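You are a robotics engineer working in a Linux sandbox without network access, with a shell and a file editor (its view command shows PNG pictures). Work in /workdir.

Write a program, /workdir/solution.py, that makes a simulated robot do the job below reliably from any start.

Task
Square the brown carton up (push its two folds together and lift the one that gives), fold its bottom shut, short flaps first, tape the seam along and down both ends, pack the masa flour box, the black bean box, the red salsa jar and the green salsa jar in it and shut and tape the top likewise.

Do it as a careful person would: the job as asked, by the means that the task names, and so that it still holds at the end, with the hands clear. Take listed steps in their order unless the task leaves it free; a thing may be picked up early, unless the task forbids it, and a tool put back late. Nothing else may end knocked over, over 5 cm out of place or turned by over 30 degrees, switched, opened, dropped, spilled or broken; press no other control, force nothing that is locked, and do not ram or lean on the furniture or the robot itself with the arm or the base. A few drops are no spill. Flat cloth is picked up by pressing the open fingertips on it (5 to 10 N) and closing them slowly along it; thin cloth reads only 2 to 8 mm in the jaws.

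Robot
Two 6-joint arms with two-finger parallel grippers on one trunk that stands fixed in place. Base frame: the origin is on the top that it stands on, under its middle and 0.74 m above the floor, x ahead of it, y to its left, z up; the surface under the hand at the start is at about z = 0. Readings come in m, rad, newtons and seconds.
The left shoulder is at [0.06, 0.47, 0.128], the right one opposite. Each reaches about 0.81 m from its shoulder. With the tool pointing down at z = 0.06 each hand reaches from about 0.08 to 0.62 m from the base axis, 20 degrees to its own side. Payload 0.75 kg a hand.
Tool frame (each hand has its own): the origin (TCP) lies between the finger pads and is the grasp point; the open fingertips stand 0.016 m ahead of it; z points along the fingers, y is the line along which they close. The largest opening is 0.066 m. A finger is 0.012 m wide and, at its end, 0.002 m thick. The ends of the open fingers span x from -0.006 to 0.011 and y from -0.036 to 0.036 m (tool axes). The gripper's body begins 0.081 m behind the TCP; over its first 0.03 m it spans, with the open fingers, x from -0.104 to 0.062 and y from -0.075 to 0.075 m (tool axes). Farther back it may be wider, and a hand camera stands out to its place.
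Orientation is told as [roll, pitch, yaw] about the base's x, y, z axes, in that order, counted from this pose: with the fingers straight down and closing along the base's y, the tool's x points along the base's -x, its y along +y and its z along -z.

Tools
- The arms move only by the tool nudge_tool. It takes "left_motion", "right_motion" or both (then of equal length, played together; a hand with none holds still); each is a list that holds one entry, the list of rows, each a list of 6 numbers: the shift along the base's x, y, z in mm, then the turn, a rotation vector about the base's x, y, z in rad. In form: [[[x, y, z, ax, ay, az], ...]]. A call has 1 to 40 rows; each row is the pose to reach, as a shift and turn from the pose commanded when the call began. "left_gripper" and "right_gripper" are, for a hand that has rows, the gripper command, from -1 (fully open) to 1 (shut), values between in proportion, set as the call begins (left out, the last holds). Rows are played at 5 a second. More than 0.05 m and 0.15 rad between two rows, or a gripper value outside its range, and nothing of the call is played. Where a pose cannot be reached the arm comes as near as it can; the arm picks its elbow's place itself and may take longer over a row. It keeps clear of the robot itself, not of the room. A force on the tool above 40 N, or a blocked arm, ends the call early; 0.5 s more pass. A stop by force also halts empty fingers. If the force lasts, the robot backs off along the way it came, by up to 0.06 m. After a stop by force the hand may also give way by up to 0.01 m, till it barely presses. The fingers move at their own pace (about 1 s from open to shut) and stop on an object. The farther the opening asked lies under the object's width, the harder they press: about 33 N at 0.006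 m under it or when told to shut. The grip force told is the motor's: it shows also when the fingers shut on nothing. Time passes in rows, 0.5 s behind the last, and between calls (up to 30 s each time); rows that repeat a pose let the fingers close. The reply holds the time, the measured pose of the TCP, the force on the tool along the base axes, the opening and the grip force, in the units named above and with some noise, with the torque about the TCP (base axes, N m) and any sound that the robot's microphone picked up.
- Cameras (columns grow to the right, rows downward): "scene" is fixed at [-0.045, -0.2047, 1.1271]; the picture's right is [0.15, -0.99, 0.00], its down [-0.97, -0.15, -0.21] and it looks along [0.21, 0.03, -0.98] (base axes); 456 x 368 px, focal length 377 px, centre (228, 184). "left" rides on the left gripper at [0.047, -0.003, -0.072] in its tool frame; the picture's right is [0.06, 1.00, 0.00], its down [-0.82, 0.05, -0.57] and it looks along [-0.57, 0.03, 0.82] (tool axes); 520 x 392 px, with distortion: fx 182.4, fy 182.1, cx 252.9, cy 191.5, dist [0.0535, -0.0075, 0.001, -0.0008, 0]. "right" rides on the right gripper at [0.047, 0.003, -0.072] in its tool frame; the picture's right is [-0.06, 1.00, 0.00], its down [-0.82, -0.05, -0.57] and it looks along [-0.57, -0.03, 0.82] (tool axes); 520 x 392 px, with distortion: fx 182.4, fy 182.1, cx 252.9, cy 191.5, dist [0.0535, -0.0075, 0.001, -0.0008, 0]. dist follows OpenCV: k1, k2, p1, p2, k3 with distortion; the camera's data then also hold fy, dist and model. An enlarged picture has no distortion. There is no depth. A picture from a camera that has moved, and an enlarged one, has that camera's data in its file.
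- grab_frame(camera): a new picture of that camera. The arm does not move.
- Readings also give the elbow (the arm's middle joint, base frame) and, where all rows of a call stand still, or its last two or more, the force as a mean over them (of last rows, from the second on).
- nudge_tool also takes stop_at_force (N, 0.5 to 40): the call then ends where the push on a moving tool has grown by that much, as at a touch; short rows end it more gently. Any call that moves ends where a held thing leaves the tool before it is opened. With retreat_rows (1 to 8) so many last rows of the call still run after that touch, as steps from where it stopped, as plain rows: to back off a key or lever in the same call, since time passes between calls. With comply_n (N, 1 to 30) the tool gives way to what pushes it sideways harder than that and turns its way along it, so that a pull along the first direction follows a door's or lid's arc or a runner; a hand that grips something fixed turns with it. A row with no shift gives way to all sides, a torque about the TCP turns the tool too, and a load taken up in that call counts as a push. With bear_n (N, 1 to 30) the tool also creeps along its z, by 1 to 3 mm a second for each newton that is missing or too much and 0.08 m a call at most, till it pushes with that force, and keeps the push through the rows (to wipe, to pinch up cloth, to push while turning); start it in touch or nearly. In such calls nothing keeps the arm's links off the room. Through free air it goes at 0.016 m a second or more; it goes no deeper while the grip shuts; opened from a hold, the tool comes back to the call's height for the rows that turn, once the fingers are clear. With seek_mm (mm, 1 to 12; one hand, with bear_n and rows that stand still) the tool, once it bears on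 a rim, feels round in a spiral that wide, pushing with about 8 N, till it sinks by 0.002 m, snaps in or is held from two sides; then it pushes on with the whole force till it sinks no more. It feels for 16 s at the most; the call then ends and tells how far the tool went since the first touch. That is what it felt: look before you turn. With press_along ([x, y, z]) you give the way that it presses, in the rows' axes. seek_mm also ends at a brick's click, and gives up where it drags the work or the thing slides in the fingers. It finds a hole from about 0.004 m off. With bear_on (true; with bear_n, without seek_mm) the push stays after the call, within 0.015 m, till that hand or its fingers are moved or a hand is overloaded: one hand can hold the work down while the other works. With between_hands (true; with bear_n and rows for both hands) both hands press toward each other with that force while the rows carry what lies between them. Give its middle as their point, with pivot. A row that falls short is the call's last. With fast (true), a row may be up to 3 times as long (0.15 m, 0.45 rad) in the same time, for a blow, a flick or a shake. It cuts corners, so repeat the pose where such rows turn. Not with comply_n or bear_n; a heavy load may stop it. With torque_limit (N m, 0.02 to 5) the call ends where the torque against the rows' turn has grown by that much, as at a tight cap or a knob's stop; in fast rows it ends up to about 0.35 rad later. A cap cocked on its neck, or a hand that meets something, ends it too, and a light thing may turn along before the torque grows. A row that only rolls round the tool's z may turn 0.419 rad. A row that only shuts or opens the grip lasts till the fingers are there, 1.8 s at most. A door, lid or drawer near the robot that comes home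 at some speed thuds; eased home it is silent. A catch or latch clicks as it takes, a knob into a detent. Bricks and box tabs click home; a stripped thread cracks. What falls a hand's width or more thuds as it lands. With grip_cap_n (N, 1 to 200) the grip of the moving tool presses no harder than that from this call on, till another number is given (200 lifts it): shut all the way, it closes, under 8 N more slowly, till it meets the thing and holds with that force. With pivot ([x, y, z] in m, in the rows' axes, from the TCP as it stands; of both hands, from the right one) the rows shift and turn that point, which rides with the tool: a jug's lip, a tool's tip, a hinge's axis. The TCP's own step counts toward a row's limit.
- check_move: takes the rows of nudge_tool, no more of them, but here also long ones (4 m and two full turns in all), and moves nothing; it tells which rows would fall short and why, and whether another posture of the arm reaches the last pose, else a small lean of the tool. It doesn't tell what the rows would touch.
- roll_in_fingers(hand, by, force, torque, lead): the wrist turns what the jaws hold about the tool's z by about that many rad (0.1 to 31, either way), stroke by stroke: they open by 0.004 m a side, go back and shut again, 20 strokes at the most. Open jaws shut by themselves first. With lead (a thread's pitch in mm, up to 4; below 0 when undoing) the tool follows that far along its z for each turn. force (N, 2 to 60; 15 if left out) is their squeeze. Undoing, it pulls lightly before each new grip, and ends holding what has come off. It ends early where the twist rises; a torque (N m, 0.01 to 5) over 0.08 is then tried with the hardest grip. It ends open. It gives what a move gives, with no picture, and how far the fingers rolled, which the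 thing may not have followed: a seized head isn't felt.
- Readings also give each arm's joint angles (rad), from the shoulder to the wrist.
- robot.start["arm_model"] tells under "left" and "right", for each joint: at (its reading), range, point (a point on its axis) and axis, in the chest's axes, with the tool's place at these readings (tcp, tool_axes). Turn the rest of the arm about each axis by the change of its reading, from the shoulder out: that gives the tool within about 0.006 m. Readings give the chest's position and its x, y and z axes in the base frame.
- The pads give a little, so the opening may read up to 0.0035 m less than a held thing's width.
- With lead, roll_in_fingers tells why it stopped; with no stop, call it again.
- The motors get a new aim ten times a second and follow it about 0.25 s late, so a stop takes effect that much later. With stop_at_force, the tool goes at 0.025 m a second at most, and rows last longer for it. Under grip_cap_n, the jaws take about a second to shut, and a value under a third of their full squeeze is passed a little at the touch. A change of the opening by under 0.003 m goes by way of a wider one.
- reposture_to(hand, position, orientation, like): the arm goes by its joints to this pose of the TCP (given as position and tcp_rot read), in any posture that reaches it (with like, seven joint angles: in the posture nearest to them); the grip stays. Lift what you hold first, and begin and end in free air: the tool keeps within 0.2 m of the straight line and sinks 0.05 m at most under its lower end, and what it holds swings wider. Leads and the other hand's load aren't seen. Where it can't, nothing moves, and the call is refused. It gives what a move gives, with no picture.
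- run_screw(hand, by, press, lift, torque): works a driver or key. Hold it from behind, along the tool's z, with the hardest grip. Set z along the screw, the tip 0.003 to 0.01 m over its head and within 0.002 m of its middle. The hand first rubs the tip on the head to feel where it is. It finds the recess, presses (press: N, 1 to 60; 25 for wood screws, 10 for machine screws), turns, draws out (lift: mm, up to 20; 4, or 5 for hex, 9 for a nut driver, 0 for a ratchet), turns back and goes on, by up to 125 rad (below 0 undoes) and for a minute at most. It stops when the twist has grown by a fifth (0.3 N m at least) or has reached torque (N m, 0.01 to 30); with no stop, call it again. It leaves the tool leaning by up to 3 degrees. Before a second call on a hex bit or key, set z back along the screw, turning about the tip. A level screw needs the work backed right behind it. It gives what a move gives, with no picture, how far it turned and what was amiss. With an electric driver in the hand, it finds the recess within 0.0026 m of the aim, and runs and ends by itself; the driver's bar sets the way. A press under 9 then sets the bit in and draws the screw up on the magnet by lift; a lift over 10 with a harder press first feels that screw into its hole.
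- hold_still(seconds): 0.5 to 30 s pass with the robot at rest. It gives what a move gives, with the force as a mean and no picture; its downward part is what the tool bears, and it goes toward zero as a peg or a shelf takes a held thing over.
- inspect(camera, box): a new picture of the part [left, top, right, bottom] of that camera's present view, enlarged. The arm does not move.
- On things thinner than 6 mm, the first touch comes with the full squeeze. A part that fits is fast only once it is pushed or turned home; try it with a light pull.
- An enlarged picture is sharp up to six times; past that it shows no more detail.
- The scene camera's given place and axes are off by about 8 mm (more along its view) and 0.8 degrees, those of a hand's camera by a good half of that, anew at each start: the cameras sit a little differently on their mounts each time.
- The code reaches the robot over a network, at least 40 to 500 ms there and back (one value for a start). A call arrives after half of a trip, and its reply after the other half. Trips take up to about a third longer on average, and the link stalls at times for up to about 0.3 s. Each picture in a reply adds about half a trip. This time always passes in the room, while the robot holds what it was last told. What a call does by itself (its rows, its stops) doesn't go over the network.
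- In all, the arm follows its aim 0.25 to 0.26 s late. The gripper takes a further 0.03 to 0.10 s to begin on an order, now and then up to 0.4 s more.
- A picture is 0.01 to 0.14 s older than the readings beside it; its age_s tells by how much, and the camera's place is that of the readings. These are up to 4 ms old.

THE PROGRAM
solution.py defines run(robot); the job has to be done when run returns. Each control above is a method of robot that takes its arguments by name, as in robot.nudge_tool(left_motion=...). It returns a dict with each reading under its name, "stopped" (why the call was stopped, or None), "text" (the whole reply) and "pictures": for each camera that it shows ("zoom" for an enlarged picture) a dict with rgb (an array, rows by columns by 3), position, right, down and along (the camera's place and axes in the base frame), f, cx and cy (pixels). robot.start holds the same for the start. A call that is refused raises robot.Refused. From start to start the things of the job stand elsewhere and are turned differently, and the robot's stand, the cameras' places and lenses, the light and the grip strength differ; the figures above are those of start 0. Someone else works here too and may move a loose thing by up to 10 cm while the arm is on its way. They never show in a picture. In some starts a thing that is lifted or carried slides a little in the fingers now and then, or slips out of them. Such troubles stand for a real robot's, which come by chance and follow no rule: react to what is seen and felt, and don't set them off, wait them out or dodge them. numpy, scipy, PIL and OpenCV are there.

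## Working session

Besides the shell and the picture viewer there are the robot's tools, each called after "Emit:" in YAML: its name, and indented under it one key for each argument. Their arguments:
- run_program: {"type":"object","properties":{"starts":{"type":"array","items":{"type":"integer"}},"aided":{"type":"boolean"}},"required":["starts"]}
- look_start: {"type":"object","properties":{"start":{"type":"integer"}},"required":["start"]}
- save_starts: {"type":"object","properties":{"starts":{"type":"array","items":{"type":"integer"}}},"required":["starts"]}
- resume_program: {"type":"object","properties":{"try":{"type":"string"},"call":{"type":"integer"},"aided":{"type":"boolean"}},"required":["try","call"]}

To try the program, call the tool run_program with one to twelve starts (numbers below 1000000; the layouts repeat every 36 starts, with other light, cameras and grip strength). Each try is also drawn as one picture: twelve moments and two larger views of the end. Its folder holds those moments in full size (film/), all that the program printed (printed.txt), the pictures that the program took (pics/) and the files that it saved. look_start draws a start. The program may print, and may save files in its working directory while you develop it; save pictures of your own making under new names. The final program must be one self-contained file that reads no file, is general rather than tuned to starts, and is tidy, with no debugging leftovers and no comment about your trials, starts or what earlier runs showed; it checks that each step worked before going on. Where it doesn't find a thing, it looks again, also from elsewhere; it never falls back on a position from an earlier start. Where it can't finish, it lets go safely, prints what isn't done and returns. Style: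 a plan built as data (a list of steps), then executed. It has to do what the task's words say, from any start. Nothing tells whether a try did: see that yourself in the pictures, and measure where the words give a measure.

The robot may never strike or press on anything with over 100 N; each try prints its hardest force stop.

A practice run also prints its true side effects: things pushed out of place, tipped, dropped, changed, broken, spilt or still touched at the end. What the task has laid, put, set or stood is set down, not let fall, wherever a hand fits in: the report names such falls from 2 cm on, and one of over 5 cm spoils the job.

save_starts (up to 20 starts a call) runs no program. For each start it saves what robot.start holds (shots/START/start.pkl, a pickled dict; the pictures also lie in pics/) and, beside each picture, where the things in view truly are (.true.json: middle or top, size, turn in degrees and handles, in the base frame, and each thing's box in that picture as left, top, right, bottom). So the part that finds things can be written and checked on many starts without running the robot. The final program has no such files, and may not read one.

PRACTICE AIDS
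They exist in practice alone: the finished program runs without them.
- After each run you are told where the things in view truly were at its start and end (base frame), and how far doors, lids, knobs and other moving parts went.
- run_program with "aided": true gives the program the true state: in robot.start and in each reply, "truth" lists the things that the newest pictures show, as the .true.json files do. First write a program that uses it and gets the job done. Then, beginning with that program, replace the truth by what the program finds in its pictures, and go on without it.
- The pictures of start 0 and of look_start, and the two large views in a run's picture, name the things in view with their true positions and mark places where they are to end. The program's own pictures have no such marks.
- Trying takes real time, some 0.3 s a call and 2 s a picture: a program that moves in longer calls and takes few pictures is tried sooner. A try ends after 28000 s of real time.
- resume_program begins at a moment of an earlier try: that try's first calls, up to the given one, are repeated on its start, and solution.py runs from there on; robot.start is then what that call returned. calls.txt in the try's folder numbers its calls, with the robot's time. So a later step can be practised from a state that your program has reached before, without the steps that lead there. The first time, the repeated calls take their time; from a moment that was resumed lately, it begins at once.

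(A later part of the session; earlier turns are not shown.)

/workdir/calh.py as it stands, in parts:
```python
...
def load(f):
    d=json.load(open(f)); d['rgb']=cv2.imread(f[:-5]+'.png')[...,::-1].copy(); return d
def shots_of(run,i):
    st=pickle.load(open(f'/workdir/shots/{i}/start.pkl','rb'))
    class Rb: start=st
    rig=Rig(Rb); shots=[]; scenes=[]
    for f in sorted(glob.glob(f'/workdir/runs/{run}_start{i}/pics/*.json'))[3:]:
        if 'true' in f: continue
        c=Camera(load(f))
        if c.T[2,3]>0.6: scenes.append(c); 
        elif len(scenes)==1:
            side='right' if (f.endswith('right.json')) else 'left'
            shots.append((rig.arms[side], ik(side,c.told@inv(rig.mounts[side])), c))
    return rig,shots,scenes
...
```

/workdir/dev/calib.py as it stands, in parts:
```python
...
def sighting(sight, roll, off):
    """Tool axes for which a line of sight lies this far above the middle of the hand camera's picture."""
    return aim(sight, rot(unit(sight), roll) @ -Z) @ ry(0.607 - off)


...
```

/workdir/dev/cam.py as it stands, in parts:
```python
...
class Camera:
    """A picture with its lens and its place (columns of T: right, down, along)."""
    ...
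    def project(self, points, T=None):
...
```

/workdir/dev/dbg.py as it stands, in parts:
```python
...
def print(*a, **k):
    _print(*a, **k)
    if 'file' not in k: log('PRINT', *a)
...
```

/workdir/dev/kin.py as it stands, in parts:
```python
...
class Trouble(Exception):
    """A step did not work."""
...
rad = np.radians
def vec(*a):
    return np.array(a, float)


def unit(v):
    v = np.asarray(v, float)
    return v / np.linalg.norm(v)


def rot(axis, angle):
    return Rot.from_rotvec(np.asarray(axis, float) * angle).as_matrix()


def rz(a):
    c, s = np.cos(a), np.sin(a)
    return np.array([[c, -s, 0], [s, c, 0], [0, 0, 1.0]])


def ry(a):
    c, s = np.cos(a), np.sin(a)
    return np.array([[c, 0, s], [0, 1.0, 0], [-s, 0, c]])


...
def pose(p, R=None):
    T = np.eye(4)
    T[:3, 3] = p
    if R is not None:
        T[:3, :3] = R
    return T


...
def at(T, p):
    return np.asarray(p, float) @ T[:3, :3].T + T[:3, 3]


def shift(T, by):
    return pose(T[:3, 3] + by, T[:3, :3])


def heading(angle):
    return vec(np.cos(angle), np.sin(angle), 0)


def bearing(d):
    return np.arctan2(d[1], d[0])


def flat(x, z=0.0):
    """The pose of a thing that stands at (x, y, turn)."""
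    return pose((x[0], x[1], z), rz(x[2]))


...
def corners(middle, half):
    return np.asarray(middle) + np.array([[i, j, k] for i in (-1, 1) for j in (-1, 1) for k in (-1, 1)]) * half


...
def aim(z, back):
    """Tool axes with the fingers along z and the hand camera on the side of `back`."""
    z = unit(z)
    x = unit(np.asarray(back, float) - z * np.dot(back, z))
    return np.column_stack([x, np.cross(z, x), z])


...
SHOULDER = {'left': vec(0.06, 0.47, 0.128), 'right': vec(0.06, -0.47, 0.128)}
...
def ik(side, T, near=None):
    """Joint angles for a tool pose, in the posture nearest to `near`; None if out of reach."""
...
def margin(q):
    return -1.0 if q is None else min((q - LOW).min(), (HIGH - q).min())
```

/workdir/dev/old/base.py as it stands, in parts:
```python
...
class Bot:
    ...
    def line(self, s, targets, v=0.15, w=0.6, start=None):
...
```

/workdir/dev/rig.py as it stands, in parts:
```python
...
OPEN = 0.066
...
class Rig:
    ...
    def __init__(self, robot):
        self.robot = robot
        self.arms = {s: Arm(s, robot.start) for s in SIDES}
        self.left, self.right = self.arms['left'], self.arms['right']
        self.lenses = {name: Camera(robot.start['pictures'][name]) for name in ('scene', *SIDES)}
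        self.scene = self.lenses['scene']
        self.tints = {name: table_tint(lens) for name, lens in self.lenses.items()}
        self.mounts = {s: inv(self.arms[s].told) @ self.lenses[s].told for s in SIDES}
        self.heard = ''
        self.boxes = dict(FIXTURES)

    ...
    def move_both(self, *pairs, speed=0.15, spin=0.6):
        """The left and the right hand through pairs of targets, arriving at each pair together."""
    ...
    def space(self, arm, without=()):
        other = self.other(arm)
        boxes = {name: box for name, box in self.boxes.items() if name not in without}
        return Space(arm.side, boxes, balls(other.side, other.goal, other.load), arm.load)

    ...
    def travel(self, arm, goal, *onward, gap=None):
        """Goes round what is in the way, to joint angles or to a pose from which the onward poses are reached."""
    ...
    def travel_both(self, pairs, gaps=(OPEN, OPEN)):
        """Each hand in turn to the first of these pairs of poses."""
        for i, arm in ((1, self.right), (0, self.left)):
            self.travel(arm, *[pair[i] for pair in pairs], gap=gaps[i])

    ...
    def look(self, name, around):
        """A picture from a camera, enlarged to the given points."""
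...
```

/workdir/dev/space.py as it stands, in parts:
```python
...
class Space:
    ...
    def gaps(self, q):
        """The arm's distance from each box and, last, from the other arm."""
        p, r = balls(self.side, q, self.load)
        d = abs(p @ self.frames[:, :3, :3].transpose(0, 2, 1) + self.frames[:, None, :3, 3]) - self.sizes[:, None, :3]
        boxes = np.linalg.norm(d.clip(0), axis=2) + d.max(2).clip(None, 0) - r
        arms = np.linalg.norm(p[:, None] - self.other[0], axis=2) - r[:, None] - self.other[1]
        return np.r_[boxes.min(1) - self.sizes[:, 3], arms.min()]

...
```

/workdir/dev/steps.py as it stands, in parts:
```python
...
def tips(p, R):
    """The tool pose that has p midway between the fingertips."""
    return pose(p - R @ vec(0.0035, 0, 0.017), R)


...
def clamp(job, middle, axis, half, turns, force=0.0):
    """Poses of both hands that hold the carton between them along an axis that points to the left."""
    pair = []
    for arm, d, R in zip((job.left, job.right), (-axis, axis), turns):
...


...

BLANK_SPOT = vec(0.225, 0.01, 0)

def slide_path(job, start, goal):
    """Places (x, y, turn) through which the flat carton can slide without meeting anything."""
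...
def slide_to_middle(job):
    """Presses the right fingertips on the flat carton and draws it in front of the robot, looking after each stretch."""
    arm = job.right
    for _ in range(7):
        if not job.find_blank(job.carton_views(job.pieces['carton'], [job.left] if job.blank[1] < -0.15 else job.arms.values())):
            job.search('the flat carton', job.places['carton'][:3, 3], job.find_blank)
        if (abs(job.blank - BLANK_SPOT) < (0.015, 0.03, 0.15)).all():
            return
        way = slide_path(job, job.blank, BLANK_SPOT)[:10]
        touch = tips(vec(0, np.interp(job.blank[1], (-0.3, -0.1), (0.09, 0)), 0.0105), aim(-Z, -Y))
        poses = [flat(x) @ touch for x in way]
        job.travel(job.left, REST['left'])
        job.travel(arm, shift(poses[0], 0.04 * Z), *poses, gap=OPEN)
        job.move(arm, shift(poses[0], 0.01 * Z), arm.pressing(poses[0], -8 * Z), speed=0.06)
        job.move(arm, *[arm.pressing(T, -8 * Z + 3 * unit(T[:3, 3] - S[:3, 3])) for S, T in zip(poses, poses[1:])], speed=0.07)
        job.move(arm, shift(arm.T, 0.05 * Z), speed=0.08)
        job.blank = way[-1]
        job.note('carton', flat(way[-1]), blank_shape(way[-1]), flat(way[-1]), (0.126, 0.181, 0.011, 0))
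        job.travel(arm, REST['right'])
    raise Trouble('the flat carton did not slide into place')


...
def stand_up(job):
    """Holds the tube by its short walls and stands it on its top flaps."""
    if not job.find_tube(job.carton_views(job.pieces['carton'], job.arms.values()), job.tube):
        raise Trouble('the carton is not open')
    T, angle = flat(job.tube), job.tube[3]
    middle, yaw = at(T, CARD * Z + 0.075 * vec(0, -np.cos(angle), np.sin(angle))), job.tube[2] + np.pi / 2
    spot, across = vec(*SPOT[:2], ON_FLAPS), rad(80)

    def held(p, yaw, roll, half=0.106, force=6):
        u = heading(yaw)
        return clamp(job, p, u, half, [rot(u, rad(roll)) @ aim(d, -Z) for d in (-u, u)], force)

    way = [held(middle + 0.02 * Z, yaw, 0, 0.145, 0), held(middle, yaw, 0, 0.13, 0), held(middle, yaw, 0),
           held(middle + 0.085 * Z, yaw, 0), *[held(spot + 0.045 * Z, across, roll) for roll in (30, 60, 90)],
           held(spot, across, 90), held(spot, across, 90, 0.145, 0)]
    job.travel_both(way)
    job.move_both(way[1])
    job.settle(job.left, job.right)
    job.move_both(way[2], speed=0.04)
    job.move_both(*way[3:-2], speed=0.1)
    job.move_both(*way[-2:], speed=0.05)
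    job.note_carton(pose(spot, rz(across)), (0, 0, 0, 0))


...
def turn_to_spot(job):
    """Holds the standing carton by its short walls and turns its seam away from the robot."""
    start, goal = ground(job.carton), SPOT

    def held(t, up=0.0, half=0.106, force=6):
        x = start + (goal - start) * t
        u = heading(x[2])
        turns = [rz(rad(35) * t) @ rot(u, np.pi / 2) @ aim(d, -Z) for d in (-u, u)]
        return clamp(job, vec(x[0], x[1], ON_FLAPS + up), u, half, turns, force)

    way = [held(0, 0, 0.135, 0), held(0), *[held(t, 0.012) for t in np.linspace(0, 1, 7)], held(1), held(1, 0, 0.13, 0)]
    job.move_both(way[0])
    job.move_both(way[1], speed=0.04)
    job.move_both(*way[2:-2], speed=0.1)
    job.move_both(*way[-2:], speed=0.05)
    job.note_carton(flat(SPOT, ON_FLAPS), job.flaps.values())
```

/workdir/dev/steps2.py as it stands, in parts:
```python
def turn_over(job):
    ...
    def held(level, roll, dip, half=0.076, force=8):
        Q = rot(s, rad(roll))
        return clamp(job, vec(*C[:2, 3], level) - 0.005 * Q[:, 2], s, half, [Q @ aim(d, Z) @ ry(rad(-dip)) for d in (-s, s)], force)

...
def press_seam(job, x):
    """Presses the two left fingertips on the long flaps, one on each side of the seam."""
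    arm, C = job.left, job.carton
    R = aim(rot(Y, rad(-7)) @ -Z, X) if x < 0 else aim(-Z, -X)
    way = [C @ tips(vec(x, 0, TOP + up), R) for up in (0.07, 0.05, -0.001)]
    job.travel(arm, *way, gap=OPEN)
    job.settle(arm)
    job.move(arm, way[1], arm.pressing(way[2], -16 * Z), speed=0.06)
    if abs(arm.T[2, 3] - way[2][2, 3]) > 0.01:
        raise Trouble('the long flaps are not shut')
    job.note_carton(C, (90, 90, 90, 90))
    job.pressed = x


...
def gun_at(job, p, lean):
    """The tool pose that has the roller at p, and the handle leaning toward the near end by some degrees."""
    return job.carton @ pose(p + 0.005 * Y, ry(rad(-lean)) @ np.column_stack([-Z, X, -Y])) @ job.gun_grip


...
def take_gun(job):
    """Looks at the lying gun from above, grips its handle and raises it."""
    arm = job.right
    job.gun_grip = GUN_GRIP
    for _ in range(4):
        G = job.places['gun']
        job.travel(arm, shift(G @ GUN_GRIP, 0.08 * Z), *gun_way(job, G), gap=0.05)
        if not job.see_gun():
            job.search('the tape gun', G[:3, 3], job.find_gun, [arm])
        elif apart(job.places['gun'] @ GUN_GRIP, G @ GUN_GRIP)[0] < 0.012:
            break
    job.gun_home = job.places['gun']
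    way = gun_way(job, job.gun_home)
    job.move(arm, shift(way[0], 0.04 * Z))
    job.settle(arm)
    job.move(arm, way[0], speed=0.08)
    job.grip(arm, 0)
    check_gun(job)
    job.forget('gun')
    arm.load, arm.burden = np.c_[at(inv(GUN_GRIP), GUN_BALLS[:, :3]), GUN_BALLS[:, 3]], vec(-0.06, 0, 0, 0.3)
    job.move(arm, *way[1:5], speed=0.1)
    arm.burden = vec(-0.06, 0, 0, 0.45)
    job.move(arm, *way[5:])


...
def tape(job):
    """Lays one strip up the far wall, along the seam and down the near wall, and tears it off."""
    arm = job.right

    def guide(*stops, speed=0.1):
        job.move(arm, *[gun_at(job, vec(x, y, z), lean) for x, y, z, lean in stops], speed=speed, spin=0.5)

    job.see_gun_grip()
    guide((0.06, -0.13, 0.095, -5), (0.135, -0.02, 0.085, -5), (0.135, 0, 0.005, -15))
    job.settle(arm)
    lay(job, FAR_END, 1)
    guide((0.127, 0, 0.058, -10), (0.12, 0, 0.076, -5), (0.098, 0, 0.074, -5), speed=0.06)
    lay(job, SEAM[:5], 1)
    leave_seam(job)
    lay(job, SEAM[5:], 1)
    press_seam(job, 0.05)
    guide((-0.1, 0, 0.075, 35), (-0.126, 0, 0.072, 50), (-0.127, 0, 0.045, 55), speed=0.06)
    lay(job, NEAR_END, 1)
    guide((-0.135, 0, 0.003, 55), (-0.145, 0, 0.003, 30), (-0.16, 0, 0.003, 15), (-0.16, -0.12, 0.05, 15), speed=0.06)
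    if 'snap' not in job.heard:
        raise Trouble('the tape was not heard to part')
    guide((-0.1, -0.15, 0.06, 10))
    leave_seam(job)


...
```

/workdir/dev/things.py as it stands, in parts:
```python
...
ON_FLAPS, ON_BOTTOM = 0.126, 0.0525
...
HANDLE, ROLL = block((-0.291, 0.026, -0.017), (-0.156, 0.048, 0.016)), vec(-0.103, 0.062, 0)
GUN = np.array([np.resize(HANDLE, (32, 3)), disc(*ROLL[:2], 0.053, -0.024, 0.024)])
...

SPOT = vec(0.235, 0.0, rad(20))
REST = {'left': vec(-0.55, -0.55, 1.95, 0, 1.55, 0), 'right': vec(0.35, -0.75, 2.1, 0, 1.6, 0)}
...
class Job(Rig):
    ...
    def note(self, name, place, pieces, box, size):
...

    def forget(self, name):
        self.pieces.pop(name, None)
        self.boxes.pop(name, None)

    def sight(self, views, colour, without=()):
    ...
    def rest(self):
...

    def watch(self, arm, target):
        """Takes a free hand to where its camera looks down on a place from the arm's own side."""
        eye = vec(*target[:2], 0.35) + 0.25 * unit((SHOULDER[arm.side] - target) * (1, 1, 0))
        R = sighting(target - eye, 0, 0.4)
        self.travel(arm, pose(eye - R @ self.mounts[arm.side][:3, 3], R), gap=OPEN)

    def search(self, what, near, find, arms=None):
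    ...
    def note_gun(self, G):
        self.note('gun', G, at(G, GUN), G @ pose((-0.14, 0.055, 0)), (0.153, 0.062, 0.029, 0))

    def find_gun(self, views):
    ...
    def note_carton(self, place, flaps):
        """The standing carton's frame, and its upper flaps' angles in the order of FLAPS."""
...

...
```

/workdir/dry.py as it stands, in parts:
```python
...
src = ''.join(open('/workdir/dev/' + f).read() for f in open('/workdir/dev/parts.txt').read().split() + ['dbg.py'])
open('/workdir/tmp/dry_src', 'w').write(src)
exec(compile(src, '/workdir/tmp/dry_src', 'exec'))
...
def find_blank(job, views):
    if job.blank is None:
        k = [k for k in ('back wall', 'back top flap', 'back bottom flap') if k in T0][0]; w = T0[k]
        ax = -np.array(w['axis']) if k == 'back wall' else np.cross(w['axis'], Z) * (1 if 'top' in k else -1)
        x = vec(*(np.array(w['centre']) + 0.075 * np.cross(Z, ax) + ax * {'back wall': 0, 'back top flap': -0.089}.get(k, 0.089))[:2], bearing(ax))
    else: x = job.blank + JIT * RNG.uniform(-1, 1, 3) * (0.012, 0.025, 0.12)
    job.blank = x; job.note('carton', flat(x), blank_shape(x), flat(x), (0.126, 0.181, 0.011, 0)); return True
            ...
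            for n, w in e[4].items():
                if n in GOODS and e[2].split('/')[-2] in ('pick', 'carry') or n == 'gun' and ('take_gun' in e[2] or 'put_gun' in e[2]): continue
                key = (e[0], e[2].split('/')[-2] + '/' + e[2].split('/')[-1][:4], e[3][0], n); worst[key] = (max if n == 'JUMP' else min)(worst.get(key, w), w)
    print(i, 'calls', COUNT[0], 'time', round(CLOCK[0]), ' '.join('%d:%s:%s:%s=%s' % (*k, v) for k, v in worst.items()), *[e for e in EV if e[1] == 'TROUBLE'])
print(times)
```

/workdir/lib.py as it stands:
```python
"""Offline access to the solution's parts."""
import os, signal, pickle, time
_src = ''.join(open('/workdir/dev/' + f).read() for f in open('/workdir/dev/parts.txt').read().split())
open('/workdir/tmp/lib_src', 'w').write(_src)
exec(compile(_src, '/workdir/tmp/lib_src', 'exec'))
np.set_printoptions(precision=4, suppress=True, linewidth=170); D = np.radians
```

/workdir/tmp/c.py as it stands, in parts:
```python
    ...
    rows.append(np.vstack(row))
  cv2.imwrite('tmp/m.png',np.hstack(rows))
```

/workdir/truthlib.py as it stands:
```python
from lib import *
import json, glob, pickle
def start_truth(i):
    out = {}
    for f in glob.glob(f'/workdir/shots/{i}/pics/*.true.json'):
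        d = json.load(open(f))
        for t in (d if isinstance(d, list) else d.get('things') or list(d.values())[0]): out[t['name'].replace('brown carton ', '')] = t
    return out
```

```bash
cd /workdir && python3 - <<'E'
p='/workdir/dev/steps.py'; s=open(p).read()
s=s.replace("""    job.move_both(way[0])
    job.move_both(way[1], speed=0.04)
    job.move_both(*way[2:-2], speed=0.1)
    job.move_both(*way[-2:], speed=0.05)
    job.note_carton(flat(SPOT""","""    job.travel_both(way)
    job.move_both(way[1], speed=0.04)
    job.move_both(*way[2:-2], speed=0.1)
    job.move_both(*way[-2:], speed=0.05)
    job.note_carton(flat(SPOT""")
open(p,'w').write(s)
E
./dry.py 0 9 6
```

```text
0 calls 129 time 342 2:carry/move:l:table=-4 3:watch/trav:l:pole=2 3:square_up/move:l:table=-29 3:square_up/move:r:table=-9 4:stand_up/move:r:gun=-2 6:fold_short_flaps/move:l:arm=-3 6:fold_short_flaps/move:r:arm=-3 (6, 'TROUBLE', 'the short flaps are not shut', [('fold_short_flaps', "raise Trouble('the short flaps are not shut')")])
9 calls 64 time 147 2:carry/move:l:table=-4 (3, 'TROUBLE', 'the left arm cannot reach [ 0.068 -0.185  0.303]', [('slide_to_middle', "if not job.find_blank(job.carton_views(job.pieces['carton'],"), ('carton_views', 'self.watch(arm, middle)')])
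6 calls 86 time 193 2:carry/move:l:table=-4 (3, 'TROUBLE', 'the left arm cannot reach [ 0.046 -0.165  0.303]', [('slide_to_middle', "if not job.find_blank(job.carton_views(job.pieces['carton'],"), ('carton_views', 'self.watch(arm, middle)')])
[0, 60, 71, 193]
```

```bash
cd /workdir && python3 - <<'E'
p='/workdir/dev/things.py'; s=open(p).read()
s=s.replace('''        eye = vec(*target[:2], 0.35) + 0.25 * unit((SHOULDER[arm.side] - target) * (1, 1, 0))
        R = sighting(target - eye, 0, 0.4)
        self.travel(arm, pose(eye - R @ self.mounts[arm.side][:3, 3], R), gap=OPEN)
''','''        for turn in (0, -0.3, 0.3, -0.6, 0.6):
            eye = vec(*target[:2], 0.35) + 0.25 * heading(bearing(SHOULDER[arm.side] - target) + turn)
            R = sighting(target - eye, 0, 0.4)
            q = ik(arm.side, pose(eye - R @ self.mounts[arm.side][:3, 3], R))
            if margin(q) > 0.1 and self.space(arm).gaps(q).min() > 0.02:
                return self.travel(arm, q, gap=OPEN)
''')
open(p,'w').write(s)
p='/workdir/dev/steps.py'; s=open(p).read()
s=s.replace("[job.left] if job.blank[1] < -0.15 else job.arms.values())):","[] if job.blank[1] < -0.1 else job.arms.values())):")
s=s.replace("""        job.travel(arm, shift(poses[0], 0.04 * Z), *poses, gap=OPEN)
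""","""        job.travel(arm, shift(poses[0], 0.06 * Z), *poses, gap=OPEN)
        job.find_blank([job.look(name, corners(at(flat(way[0]), 0 * Z), 0.28)) for name in ('scene', 'right')])
        if np.hypot(*(job.blank - way[0])[:2]) > 0.025:
            job.rest()
            continue
""")
open(p,'w').write(s)
p='/workdir/dry.py'; s=open(p).read()
s=s.replace("open('/workdir/tmp/dry_src', 'w')","src = src.replace(\"raise Trouble('the short flaps are not shut')\", 'pass')\nopen('/workdir/tmp/dry_src', 'w')")
s=s.replace("(0.012, 0.025, 0.12)","(0.01, 0.015, 0.1)")
open(p,'w').write(s)
E
time ./dry.py
```

```text
0 calls 132 time 351 2:carry/move:l:table=-4 3:square_up/move:l:table=-29 3:square_up/move:r:table=-9 4:stand_up/move:r:gun=-2 6:fold_short_flaps/move:l:arm=-3 6:fold_short_flaps/move:r:arm=-3 6:fold_long_flaps/move:r:arm=-8 6:fold_long_flaps/move:l:arm=-6 (6, 'TROUBLE', 'the left arm cannot reach [ 0.178 -0.021  0.195]', [('fold_long_flaps', 'press_seam(job, -0.055)'), ('press_seam', 'job.travel(arm, *way, gap=OPEN)')])
1 calls 132 time 356 2:carry/move:l:table=-4 3:square_up/move:l:table=-29 3:square_up/move:r:table=-9 4:stand_up/move:r:gun=-3 6:fold_short_flaps/move:l:arm=-3 6:fold_short_flaps/move:r:arm=-3 6:fold_long_flaps/move:r:arm=-8 6:fold_long_flaps/move:l:arm=-6 (6, 'TROUBLE', 'the left arm cannot reach [ 0.178 -0.021  0.195]', [('fold_long_flaps', 'press_seam(job, -0.055)'), ('press_seam', 'job.travel(arm, *way, gap=OPEN)')])
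2 calls 143 time 378 2:carry/move:l:table=-4 2:carry/move:r:table=-4 3:square_up/move:l:table=-29 3:square_up/move:r:table=-9 4:stand_up/move:r:gun=-13 6:fold_short_flaps/move:l:arm=-3 6:fold_short_flaps/move:r:arm=-3 6:fold_long_flaps/move:r:arm=-8 6:fold_long_flaps/move:l:arm=-6 (6, 'TROUBLE', 'the left arm cannot reach [ 0.178 -0.021  0.195]', [('fold_long_flaps', 'press_seam(job, -0.055)'), ('press_seam', 'job.travel(arm, *way, gap=OPEN)')])
3 calls 143 time 382 2:carry/move:l:table=-4 2:carry/move:r:table=-4 3:square_up/move:l:table=-29 3:square_up/move:r:gun=-12 3:square_up/move:r:table=-9 4:stand_up/move:r:gun=-9 6:fold_short_flaps/move:l:arm=-3 6:fold_short_flaps/move:r:arm=-3 6:fold_long_flaps/move:r:arm=-8 6:fold_long_flaps/move:l:arm=-6 (6, 'TROUBLE', 'the left arm cannot reach [ 0.178 -0.021  0.195]', [('fold_long_flaps', 'press_seam(job, -0.055)'), ('press_seam', 'job.travel(arm, *way, gap=OPEN)')])
4 calls 143 time 376 2:carry/move:l:table=-4 2:carry/move:r:table=-4 3:square_up/move:l:table=-29 3:square_up/move:r:table=-9 4:stand_up/move:r:gun=-13 6:fold_short_flaps/move:l:arm=-3 6:fold_short_flaps/move:r:arm=-3 6:fold_long_flaps/move:r:arm=-8 6:fold_long_flaps/move:l:arm=-6 (6, 'TROUBLE', 'the left arm cannot reach [ 0.178 -0.021  0.195]', [('fold_long_flaps', 'press_seam(job, -0.055)'), ('press_seam', 'job.travel(arm, *way, gap=OPEN)')])
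5 calls 132 time 353 2:carry/move:l:table=-4 3:square_up/move:l:table=-29 3:square_up/move:r:table=-9 3:square_up/move:r:gun=4 4:stand_up/move:r:gun=-8 6:fold_short_flaps/move:l:arm=-3 6:fold_short_flaps/move:r:arm=-3 6:fold_long_flaps/move:r:arm=-8 6:fold_long_flaps/move:l:arm=-6 (6, 'TROUBLE', 'the left arm cannot reach [ 0.178 -0.021  0.195]', [('fold_long_flaps', 'press_seam(job, -0.055)'), ('press_seam', 'job.travel(arm, *way, gap=OPEN)')])
6 calls 162 time 418 2:carry/move:l:table=-4 3:square_up/move:l:table=-29 3:square_up/move:r:table=-9 6:fold_short_flaps/move:l:arm=-3 6:fold_short_flaps/move:r:arm=-3 6:fold_long_flaps/move:r:arm=-8 6:fold_long_flaps/move:l:arm=-6 (6, 'TROUBLE', 'the left arm cannot reach [ 0.178 -0.021  0.195]', [('fold_long_flaps', 'press_seam(job, -0.055)'), ('press_seam', 'job.travel(arm, *way, gap=OPEN)')])
7 calls 157 time 408 2:carry/move:r:table=-4 3:square_up/move:l:table=-29 3:square_up/move:r:table=-9 4:stand_up/move:r:gun=-13 6:fold_short_flaps/move:l:arm=-3 6:fold_short_flaps/move:r:arm=-3 6:fold_long_flaps/move:r:arm=-8 6:fold_long_flaps/move:l:arm=-6 (6, 'TROUBLE', 'the left arm cannot reach [ 0.178 -0.021  0.195]', [('fold_long_flaps', 'press_seam(job, -0.055)'), ('press_seam', 'job.travel(arm, *way, gap=OPEN)')])
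8 calls 146 time 385 2:carry/move:l:table=-4 2:carry/move:r:table=-4 3:square_up/move:l:table=-29 3:square_up/move:r:table=-9 6:fold_short_flaps/move:l:arm=-3 6:fold_short_flaps/move:r:arm=-3 6:fold_long_flaps/move:r:arm=-8 6:fold_long_flaps/move:l:arm=-6 (6, 'TROUBLE', 'the left arm cannot reach [ 0.178 -0.021  0.195]', [('fold_long_flaps', 'press_seam(job, -0.055)'), ('press_seam', 'job.travel(arm, *way, gap=OPEN)')])
9 calls 73 time 174 2:carry/move:l:table=-4 (3, 'TROUBLE', 'the right arm cannot reach [0.254 0.086 0.077]', [('slide_to_middle', 'job.move(arm, shift(arm.T, 0.05 * Z), speed=0.08)'), ('move', 'self.play({arm: arm.solve(path_of(arm.aimed, targets, speed,')])
10 calls 154 time 395 2:carry/move:l:table=-4 2:carry/move:r:table=-4 3:square_up/move:l:table=-29 3:square_up/move:r:table=-9 6:fold_short_flaps/move:l:arm=-3 6:fold_short_flaps/move:r:arm=-3 6:fold_long_flaps/move:r:arm=-8 6:fold_long_flaps/move:l:arm=-6 (6, 'TROUBLE', 'the left arm cannot reach [ 0.178 -0.021  0.195]', [('fold_long_flaps', 'press_seam(job, -0.055)'), ('press_seam', 'job.travel(arm, *way, gap=OPEN)')])
11 calls 146 time 385 2:carry/move:l:table=-4 2:carry/move:r:table=-4 3:square_up/move:l:table=-29 3:square_up/move:r:table=-9 4:stand_up/move:r:gun=-13 6:fold_short_flaps/move:l:arm=-3 6:fold_short_flaps/move:r:arm=-3 6:fold_long_flaps/move:r:arm=-8 6:fold_long_flaps/move:l:arm=-6 (6, 'TROUBLE', 'the left arm cannot reach [ 0.178 -0.021  0.195]', [('fold_long_flaps', 'press_seam(job, -0.055)'), ('press_seam', 'job.travel(arm, *way, gap=OPEN)')])
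12 calls 135 time 358 2:carry/move:l:table=-4 3:square_up/move:l:table=-29 3:square_up/move:r:gun=-15 3:square_up/move:r:table=-9 4:travel_both/trav:r:gun=0 4:stand_up/move:r:gun=-20 5:watch/trav:r:gun=-6 5:travel_both/trav:r:gun=-11 5:turn_to_spot/move:r:gun=-8 6:fold_short_flaps/move:l:arm=-3 6:fold_short_flaps/move:r:arm=-3 6:fold_long_flaps/move:r:arm=-8 6:fold_long_flaps/move:l:arm=-6 (6, 'TROUBLE', 'the left arm cannot reach [ 0.178 -0.021  0.195]', [('fold_long_flaps', 'press_seam(job, -0.055)'), ('press_seam', 'job.travel(arm, *way, gap=OPEN)')])
13 calls 135 time 359 2:carry/move:l:table=-4 3:square_up/move:l:table=-29 3:square_up/move:r:table=-9 4:stand_up/move:r:gun=-13 6:fold_short_flaps/move:l:arm=-3 6:fold_short_flaps/move:r:arm=-3 6:fold_long_flaps/move:r:arm=-8 6:fold_long_flaps/move:l:arm=-6 (6, 'TROUBLE', 'the left arm cannot reach [ 0.178 -0.021  0.195]', [('fold_long_flaps', 'press_seam(job, -0.055)'), ('press_seam', 'job.travel(arm, *way, gap=OPEN)')])
14 calls 151 time 403 2:carry/move:l:table=-4 3:square_up/move:l:table=-29 3:square_up/move:r:table=-9 3:square_up/move:r:gun=-1 4:stand_up/move:r:gun=-11 6:fold_short_flaps/move:l:arm=-3 6:fold_short_flaps/move:r:arm=-3 6:fold_long_flaps/move:r:arm=-8 6:fold_long_flaps/move:l:arm=-6 (6, 'TROUBLE', 'the left arm cannot reach [ 0.178 -0.021  0.195]', [('fold_long_flaps', 'press_seam(job, -0.055)'), ('press_seam', 'job.travel(arm, *way, gap=OPEN)')])
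15 calls 151 time 396 2:carry/move:l:table=-4 3:square_up/move:l:table=-29 3:square_up/move:r:gun=-15 3:square_up/move:r:table=-9 4:travel_both/trav:r:gun=0 4:stand_up/move:r:gun=-20 5:watch/trav:r:gun=-5 5:travel_both/trav:r:gun=-5 5:turn_to_spot/move:r:gun=2 6:fold_short_flaps/move:l:arm=-3 6:fold_short_flaps/move:r:arm=-3 6:fold_long_flaps/move:r:arm=-8 6:fold_long_flaps/move:l:arm=-6 (6, 'TROUBLE', 'the left arm cannot reach [ 0.178 -0.021  0.195]', [('fold_long_flaps', 'press_seam(job, -0.055)'), ('press_seam', 'job.travel(arm, *way, gap=OPEN)')])
16 calls 146 time 390 3:square_up/move:l:table=-29 3:square_up/move:r:table=-9 3:square_up/move:r:gun=-2 4:stand_up/move:r:gun=-10 6:fold_short_flaps/move:l:arm=-3 6:fold_short_flaps/move:r:arm=-3 6:fold_long_flaps/move:r:arm=-8 6:fold_long_flaps/move:l:arm=-6 (6, 'TROUBLE', 'the left arm cannot reach [ 0.178 -0.021  0.195]', [('fold_long_flaps', 'press_seam(job, -0.055)'), ('press_seam', 'job.travel(arm, *way, gap=OPEN)')])
17 calls 143 time 377 3:square_up/move:l:table=-29 3:square_up/move:r:gun=-15 3:square_up/move:r:table=-9 4:travel_both/trav:r:gun=0 4:stand_up/move:r:gun=-20 5:watch/trav:r:gun=-7 5:travel_both/trav:r:gun=-11 5:turn_to_spot/move:r:gun=-6 6:fold_short_flaps/move:l:arm=-3 6:fold_short_flaps/move:r:arm=-3 6:fold_long_flaps/move:r:arm=-8 6:fold_long_flaps/move:l:arm=-6 (6, 'TROUBLE', 'the left arm cannot reach [ 0.178 -0.021  0.195]', [('fold_long_flaps', 'press_seam(job, -0.055)'), ('press_seam', 'job.travel(arm, *way, gap=OPEN)')])
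[0, 60, 71, 171, 238, 277, 327]
real	1m13.187s
user	1m23.783s
sys	0m0.100s
```

```bash
cd /workdir && python3 - <<'E'
from truthlib import *
ims=[]
for i in (0,3,6,9,10,12,15,17):
    st=pickle.load(open(f'shots/{i}/start.pkl','rb')); c=Camera(st['pictures']['scene'])
    u,v=np.meshgrid(np.arange(0.35,-0.85,-0.0025),np.arange(0.7,-0.2,-0.0025))
    px=c.project(np.stack([v,u,u*0],-1)).astype(np.float32)
    im=cv2.remap(c.rgb,px[...,0],px[...,1],cv2.INTER_CUBIC)[...,::-1].copy()
    for y in (0,-0.2,-0.4,-0.6): cv2.line(im,(int((0.35-y)/0.0025),0),(int((0.35-y)/0.0025),360),(255,0,0),1)
    for x in (0,0.2,0.4): cv2.line(im,(0,int((0.7-x)/0.0025)),(480,int((0.7-x)/0.0025)),(255,0,0),1)
    cv2.putText(im,str(i),(5,20),0,0.7,(0,0,255),2); ims.append(im[:360,:480])
cv2.imwrite('tmp/m.png',np.vstack([np.hstack(ims[:4]),np.hstack(ims[4:])]))
E
```

```text
(no output)
```

View /workdir/tmp/m.png

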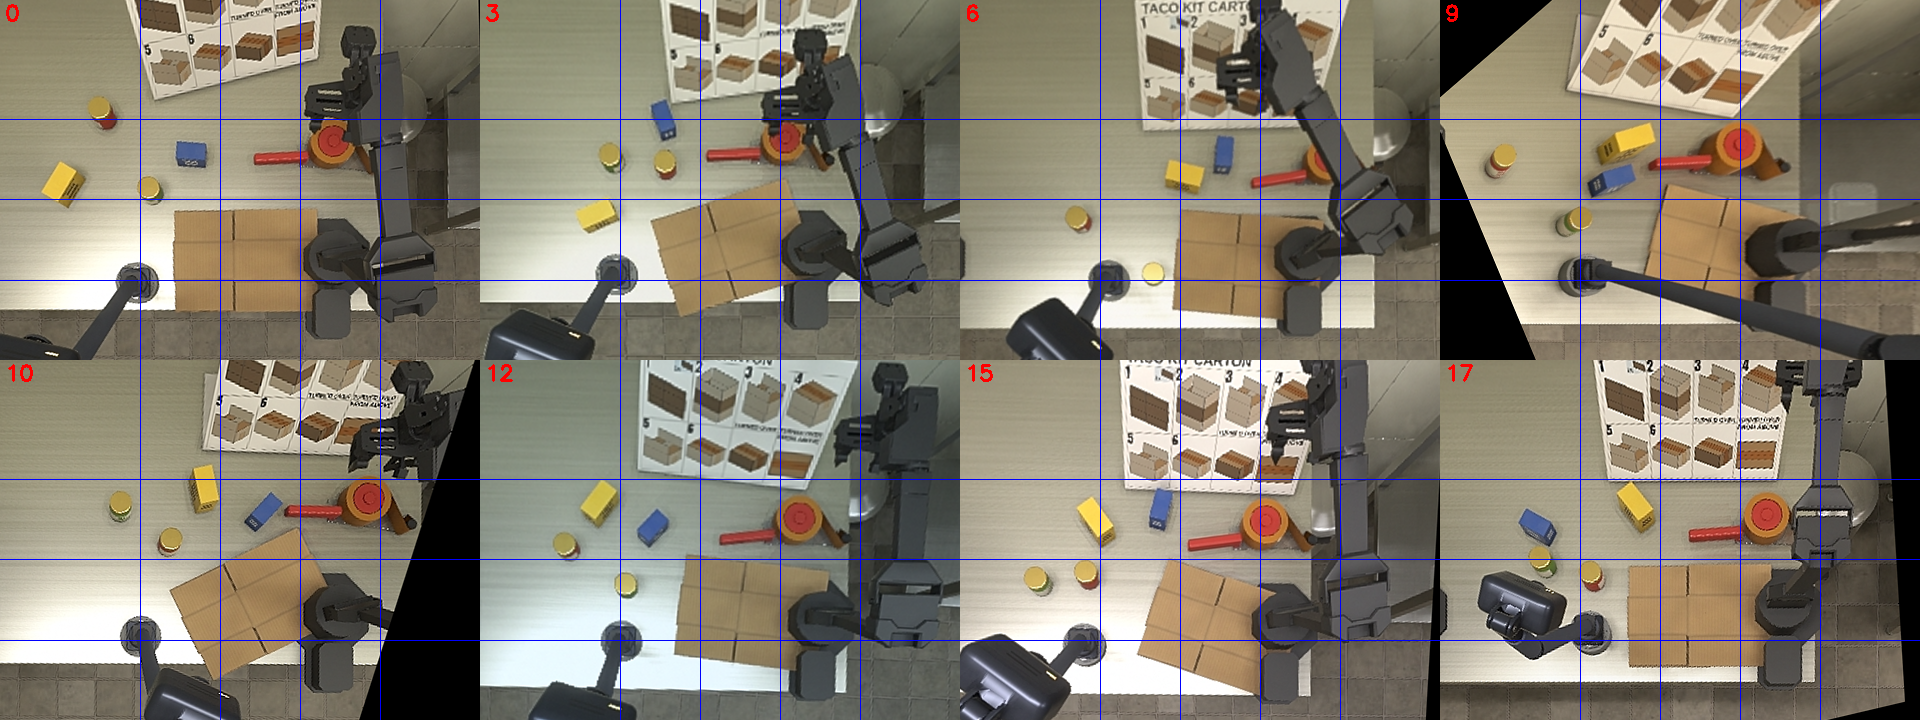

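```bash
cd /workdir && python3 - <<'E'
p='/workdir/dev/things.py'; s=open(p).read()
s=s.replace("""        self.note('gun', G, at(G, GUN), G @ pose((-0.14, 0.055, 0)), (0.153, 0.062, 0.029, 0))
""","""        self.note('gun', G, at(G, GUN), G @ pose((-0.073, 0.052, 0)), (0.086, 0.064, 0.029, 0))
        self.boxes['handle'] = (G @ pose(HANDLE.mean(0)), vec(*np.ptp(HANDLE, axis=0) / 2, 0))
""")
s=s.replace("""    def forget(self, name):
        self.pieces.pop(name, None)
        self.boxes.pop(name, None)
""","""    def forget(self, *names):
        for name in names:
            self.pieces.pop(name, None)
            self.boxes.pop(name, None)
""")
s=s.replace("SPOT = vec(0.235, 0.0, rad(20))","SPOT = vec(0.23, 0.025, rad(25))")
open(p,'w').write(s)
p='/workdir/dev/steps2.py'; s=open(p).read()
s=s.replace("job.forget('gun')","job.forget('gun', 'handle')")
s=s.replace("vec(*C[:2, 3], level) - 0.005 * Q[:, 2]","vec(*C[:2, 3], level) - 0.012 * Q[:, 2]")
s=s.replace("R = aim(rot(Y, rad(-7)) @ -Z, X) if x < 0 else aim(-Z, -X)","R = aim(rot(Y, rad(-7)) @ -Z, X) if x < 0 else aim(-Z, -X)")
open(p,'w').write(s)
p='/workdir/dev/steps.py'; s=open(p).read()
s=s.replace("BLANK_SPOT = vec(0.225, 0.01, 0)","BLANK_SPOT = vec(0.215, 0.06, 0)")
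s=s.replace("""        way = slide_path(job, job.blank, BLANK_SPOT)[:10]
        touch = tips(vec(0, np.interp(job.blank[1], (-0.3, -0.1), (0.09, 0)), 0.0105), aim(-Z, -Y))
""","""        touch = tips(vec(0, np.interp(job.blank[1], (-0.3, 0), (0.09, -0.05)), 0.0105), aim(-Z, -Y))
        way = [x for x in slide_path(job, job.blank, BLANK_SPOT)[:10] if (flat(x) @ touch)[1, 3] < 0.04]
""")
s=s.replace("""        u = heading(yaw)
        return clamp(job, p, u, half, [rot(u, rad(roll)) @ aim(d, -Z) for d in (-u, u)], force)
""","""        u = heading(yaw)
        Q = rot(u, rad(roll))
        return clamp(job, p + 0.035 * Q[:, 2], u, half, [Q @ aim(d, -Z) for d in (-u, u)], force)
""")
s=s.replace("held(middle + 0.085 * Z, yaw, 0)","held(middle + 0.07 * Z, yaw, 0)")
s=s.replace("vec(x[0], x[1], ON_FLAPS + up)","vec(x[0], x[1], ON_FLAPS + 0.005 + up)")
open(p,'w').write(s)
p='/workdir/dry.py'; s=open(p).read()
s=s.replace("n == 'gun' and (","n == 'table' and w > -30 and e[0] < 4 or n in ('gun', 'handle') and (")
s=s.replace("    print(i, 'calls'","    print(i, 'calls'").replace("' '.join('%d:%s:%s:%s=%s' % (*k, v) for k, v in worst.items())","' '.join('%d:%s:%s:%s=%s' % (*k, v) for k, v in worst.items() if SEEN.get(k) != v)")
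s=s.replace("print(times)","    SEEN.update(worst)\nprint(times)").replace("EV = []","EV, SEEN = [], {}")
open(p,'w').write(s)
E
time ./dry.py 0 9 17
```

```text
0 calls 146 time 385 6:fold_short_flaps/move:l:arm=-3 6:fold_short_flaps/move:r:arm=-3 6:fold_long_flaps/move:r:arm=-8 6:fold_long_flaps/move:l:arm=-6 6:press_seam/move:l:arm=-1 (7, 'TROUBLE', 'the right arm cannot reach [0.401 0.075 0.384]', [('tape', 'guide((0.06, -0.13, 0.095, -5), (0.135, -0.02, 0.085, -5), ('), ('guide', 'job.move(arm, *[gun_at(job, vec(x, y, z), lean) for x, y, z,')])
9 calls 154 time 411  (7, 'TROUBLE', 'the right arm cannot reach [0.401 0.075 0.384]', [('tape', 'guide((0.06, -0.13, 0.095, -5), (0.135, -0.02, 0.085, -5), ('), ('guide', 'job.move(arm, *[gun_at(job, vec(x, y, z), lean) for x, y, z,')])
17 calls 152 time 398  (7, 'TROUBLE', 'the right arm cannot reach [0.401 0.075 0.384]', [('tape', 'guide((0.06, -0.13, 0.095, -5), (0.135, -0.02, 0.085, -5), ('), ('guide', 'job.move(arm, *[gun_at(job, vec(x, y, z), lean) for x, y, z,')])
[0, 60, 71, 171, 246, 276, 321, 381]
real	0m15.451s
user	0m18.357s
sys	0m0.048s
```

```bash
cd /workdir && grep -n "hop\|for " dev/old/e29.py dev/old/e31.py | cut -c1-220; cut -c1-150 runs/054*/printed.txt | grep -v '~~' | head -40
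```

```text
dev/old/e29.py:13:    for x in np.arange(0.044, -0.03, -0.006):
dev/old/e29.py:17:    for x in (-0.044, -0.061, -0.079, -0.096):
dev/old/e29.py:20:    way = [tips(at(C, vec(0.05, 0, 0.054 + h)), aim(-Z, -f)) for h in (0.05, 0.01, -0.001)]; way[-1] = L.pressing(way[-1], -14 * Z)
dev/old/e29.py:25:    for z in np.arange(0.048, -0.016, -0.004):
dev/old/e31.py:3:    way = [shift(G @ H, 0.07 * Z), shift(G @ H, 0.001 * Z)] + [raised(G, D(a), 0.002) @ H for a in range(15, 61, 15)] + [shift(raised(G, D(65), 0.04), 0, 0.04, 0) @ H, shift(raised(G, D(90), 0.1), 0, 0.2
dev/old/e31.py:17:        for d in (-s, s):
dev/old/e31.py:22:    way = [held(spot, 0, 15, 0.11), held(spot, 0, 15, 0.073), held(high, 0, 0, 0.073)] + [held(high, r, 0, 0.073) for r in range(30, 181, 30)] + [held(low, 180, -20, 0.073), held(low, 180, -20, 0.10)]
dev/old/e31.py:30:    def long(a, up=0): return [tips(swept(C, d, 0.075, 0.051, a, 0.058, thick=-0.004) + up * Z, aim(-Z * np.cos(D(25)) + (C[:3, :3] @ d) * np.sin(D(25)), C[:3, :3] @ d)) for d in (-Y, Y)]
dev/old/e31.py:31:    way = [long(15, 0.04)] + [long(a) for a in np.linspace(15, -90, 8)]
   !! 233 ['heard: snap']
   !! 235 ['heard: rip']
235 [0.044, 0.006, 0.066, 0.0, 5.0] [43.3  8.5 65.7] tilt -0.3 [3.2 2.  5.4] 0.0218
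236 [0.038, 0.006, 0.066, 0.0, 5.0] [38.8  4.6 65.8] tilt 0.1 [9.7 9.1 1.9] 0.0218
237 [0.032, 0.006, 0.066, 0.0, 5.0] [34.4  3.7 65.7] tilt 0.3 [9.6 8.7 1.1] 0.0218
238 [0.026, 0.006, 0.066, 0.0, 5.0] [28.1  3.6 65.8] tilt 0.4 [9.2 9.5 2.4] 0.0218
239 [0.02, 0.006, 0.066, 0.0, 5.0] [22.5  3.3 65.9] tilt 0.4 [9.  8.4 1. ] 0.0218
240 [0.014, 0.006, 0.066, 0.0, 5.0] [15.7  4.1 65.8] tilt 0.4 [8.8 8.9 1.1] 0.0218
241 [0.008, 0.006, 0.066, 0.0, 5.0] [10.9  3.5 65.6] tilt 0.5 [8.6 8.7 1.1] 0.0218
242 [0.002, 0.006, 0.066, 0.0, 5.0] [ 4.6  4.1 65.8] tilt 0.4 [8.7 7.9 0.4] 0.0218
243 [-0.004, 0.007, 0.066, 0.0, 5.0] [-1.1  3.8 65.7] tilt 0.4 [8.  8.3 0.5] 0.0218
244 [-0.01, 0.007, 0.066, 0.0, 5.0] [-8.3  4.2 66. ] tilt 0.4 [8.2 8.  1.8] 0.0218
245 [-0.016, 0.007, 0.066, 0.0, 5.0] [-14.4   4.5  65.8] tilt 0.4 [7.  9.  0.9] 0.0218
246 [-0.022, 0.007, 0.066, 0.0, 5.0] [-19.7   4.4  65.9] tilt 0.4 [7.9 8.1 0.3] 0.0218
247 [-0.028, 0.007, 0.066, 0.0, 5.0] [-25.3   4.3  65.7] tilt 0.4 [7.7 7.6 0.2] 0.0218
   !! 252 ['heard: snap, rip']
252 [-0.044, 0.007, 0.066, 15.0, 5.0] [-43.6   7.5  64.6] tilt 0.1 [0.8 1.1 3.2] 0.0218
   !! 253 ['heard: rip']
253 [-0.061, 0.008, 0.066, 15.0, 5.0] [-60.6   8.1  64.8] tilt 0.2 [0.7 0.4 2.4] 0.0218
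   !! 254 ['heard: rip']
254 [-0.079, 0.008, 0.066, 15.0, 5.0] [-78.2   8.   64.6] tilt 0.2 [0.6 1.1 2.4] 0.0218
   !! 255 ['heard: rip']
255 [-0.096, 0.009, 0.066, 15.0, 5.0] [-94.5   7.8  64.7] tilt 0.3 [1.1 1.  3.4] 0.0218
[260]  left p [0.2962 0.0163 0.1938] err [ 1.  -1.6 16.4] [-2.1 -1.1  0.2] F [ 3.8 -5.6 18.4] gap 0.0652 0.1
261 [-0.127, 0.009, 0.048, 55.0] [-127.     9.2   49.1] tilt -0.1 [ 1.8 -0.1  0.8] 0.0218
262 [-0.12, 0.009, 0.048, 55.0, 3.0, 180.0] [-119.    12.    49.5] tilt -0.6 [-4.7 -8.  -5.5] 0.0219
   !! 263 ['heard: rip']
263 [-0.12, 0.009, 0.044, 55.0, 3.0, 180.0] [-117.    12.5   51.9] tilt -1.3 [-2.7 -1.7  3.8] 0.0219
   !! 264 ['heard: rip']
264 [-0.12, 0.009, 0.04, 55.0, 3.0, 180.0] [-118.3   11.6   43.1] tilt -0.7 [-2.8 -0.7  0.9] 0.0219
265 [-0.12, 0.009, 0.036, 55.0, 3.0, 180.0] [-118.1    9.9   37.7] tilt -0.5 [-4.3  0.   2.4] 0.0219
266 [-0.12, 0.009, 0.032, 55.0, 3.0, 180.0] [-118.1   10.1   33.7] tilt -0.5 [-2.1 -0.9  2. ] 0.0219
   !! 267 ['heard: rip']
267 [-0.12, 0.009, 0.028, 55.0, 3.0, 180.0] [-116.8   10.    29.7] tilt -0.5 [-2.6  0.2  1. ] 0.0221
268 [-0.12, 0.009, 0.024, 55.0, 3.0, 180.0] [-116.7    9.7   25.9] tilt -0.5 [-3.6  0.1  2. ] 0.0218
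269 [-0.12, 0.009, 0.02, 55.0, 3.0, 180.0] [-116.6    9.1   21. ] tilt -0.4 [-2.6 -1.2  0.7] 0.0221
270 [-0.12, 0.009, 0.016, 55.0, 3.0, 180.0] [-116.6    9.1   17.6] tilt -0.4 [-2.2 -0.3  1.7] 0.0221
271 [-0.12, 0.009, 0.012, 55.0, 3.0, 180.0] [-116.4    9.6   13.5] tilt -0.3 [-4.3 -1.2  1.2] 0.0221
   !! 272 ['heard: rip']
272 [-0.12, 0.009, 0.008, 55.0, 3.0, 180.0] [-116.2    9.7    9.2] tilt -0.6 [-1.2 -0.2  1.8] 0.0221
```

```bash
cd /workdir && grep -n "tilt\|yaw" dev/old/e28.py | cut -c1-200; python3 - <<'E'
p='/workdir/dev/things.py'; s=open(p).read()
s=s.replace("SPOT = vec(0.23, 0.025, rad(25))","SPOT = vec(0.228, 0.015, rad(23))")
open(p,'w').write(s)
p='/workdir/dev/steps2.py'; s=open(p).read()
s=s.replace("""    return job.carton @ pose(p + 0.005 * Y, ry(rad(-lean)) @ np.column_stack([-Z, X, -Y])) @ job.gun_grip""",
"""    turn = rz(np.interp(p[0], (0, 0.1), (0, rad(-8)))) @ ry(rad(-lean))
    return job.carton @ pose(p + 0.005 * Y, turn @ np.column_stack([-Z, X, -Y])) @ job.gun_grip""")
s=s.replace("guide((0.06, -0.13, 0.095, -5), (0.135, -0.02, 0.085, -5), (0.135, 0, 0.005, -15))","guide((0.06, -0.13, 0.08, 0), (0.13, -0.04, 0.078, 0), (0.133, 0, 0.05, -5), (0.133, 0, 0.005, -15))")
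s=s.replace("guide((0.127, 0, 0.058, -10), (0.12, 0, 0.076, -5), (0.098, 0, 0.074, -5), speed=0.06)","guide((0.127, 0, 0.058, -10), (0.12, 0, 0.075, -3), (0.098, 0, 0.074, -5), speed=0.06)")
open(p,'w').write(s)
E
time ./dry.py 0 9 17
```

```text
0 calls 184 time 487 6:fold_short_flaps/move:l:arm=-3 6:fold_short_flaps/move:r:arm=-3 6:fold_long_flaps/move:r:arm=-8 6:fold_long_flaps/move:l:arm=-6 6:press_seam/move:l:arm=-1 8:put_gun_back/move:r:table=-4 (9, 'TROUBLE', 'the left arm cannot reach [0.182 0.123 0.072]', [('turn_over', 'job.travel_both(way)'), ('travel_both', 'self.travel(arm, *[pair[i] for pair in pairs], gap=gaps[i])')])
9 calls 192 time 513  (9, 'TROUBLE', 'the left arm cannot reach [0.182 0.123 0.072]', [('turn_over', 'job.travel_both(way)'), ('travel_both', 'self.travel(arm, *[pair[i] for pair in pairs], gap=gaps[i])')])
17 calls 190 time 500 4:stand_up/move:r:handle=-1 (9, 'TROUBLE', 'the left arm cannot reach [0.182 0.123 0.072]', [('turn_over', 'job.travel_both(way)'), ('travel_both', 'self.travel(arm, *[pair[i] for pair in pairs], gap=gaps[i])')])
[0, 60, 71, 171, 246, 276, 321, 382, 470, 482]
real	0m28.652s
user	0m33.351s
sys	0m0.104s
```

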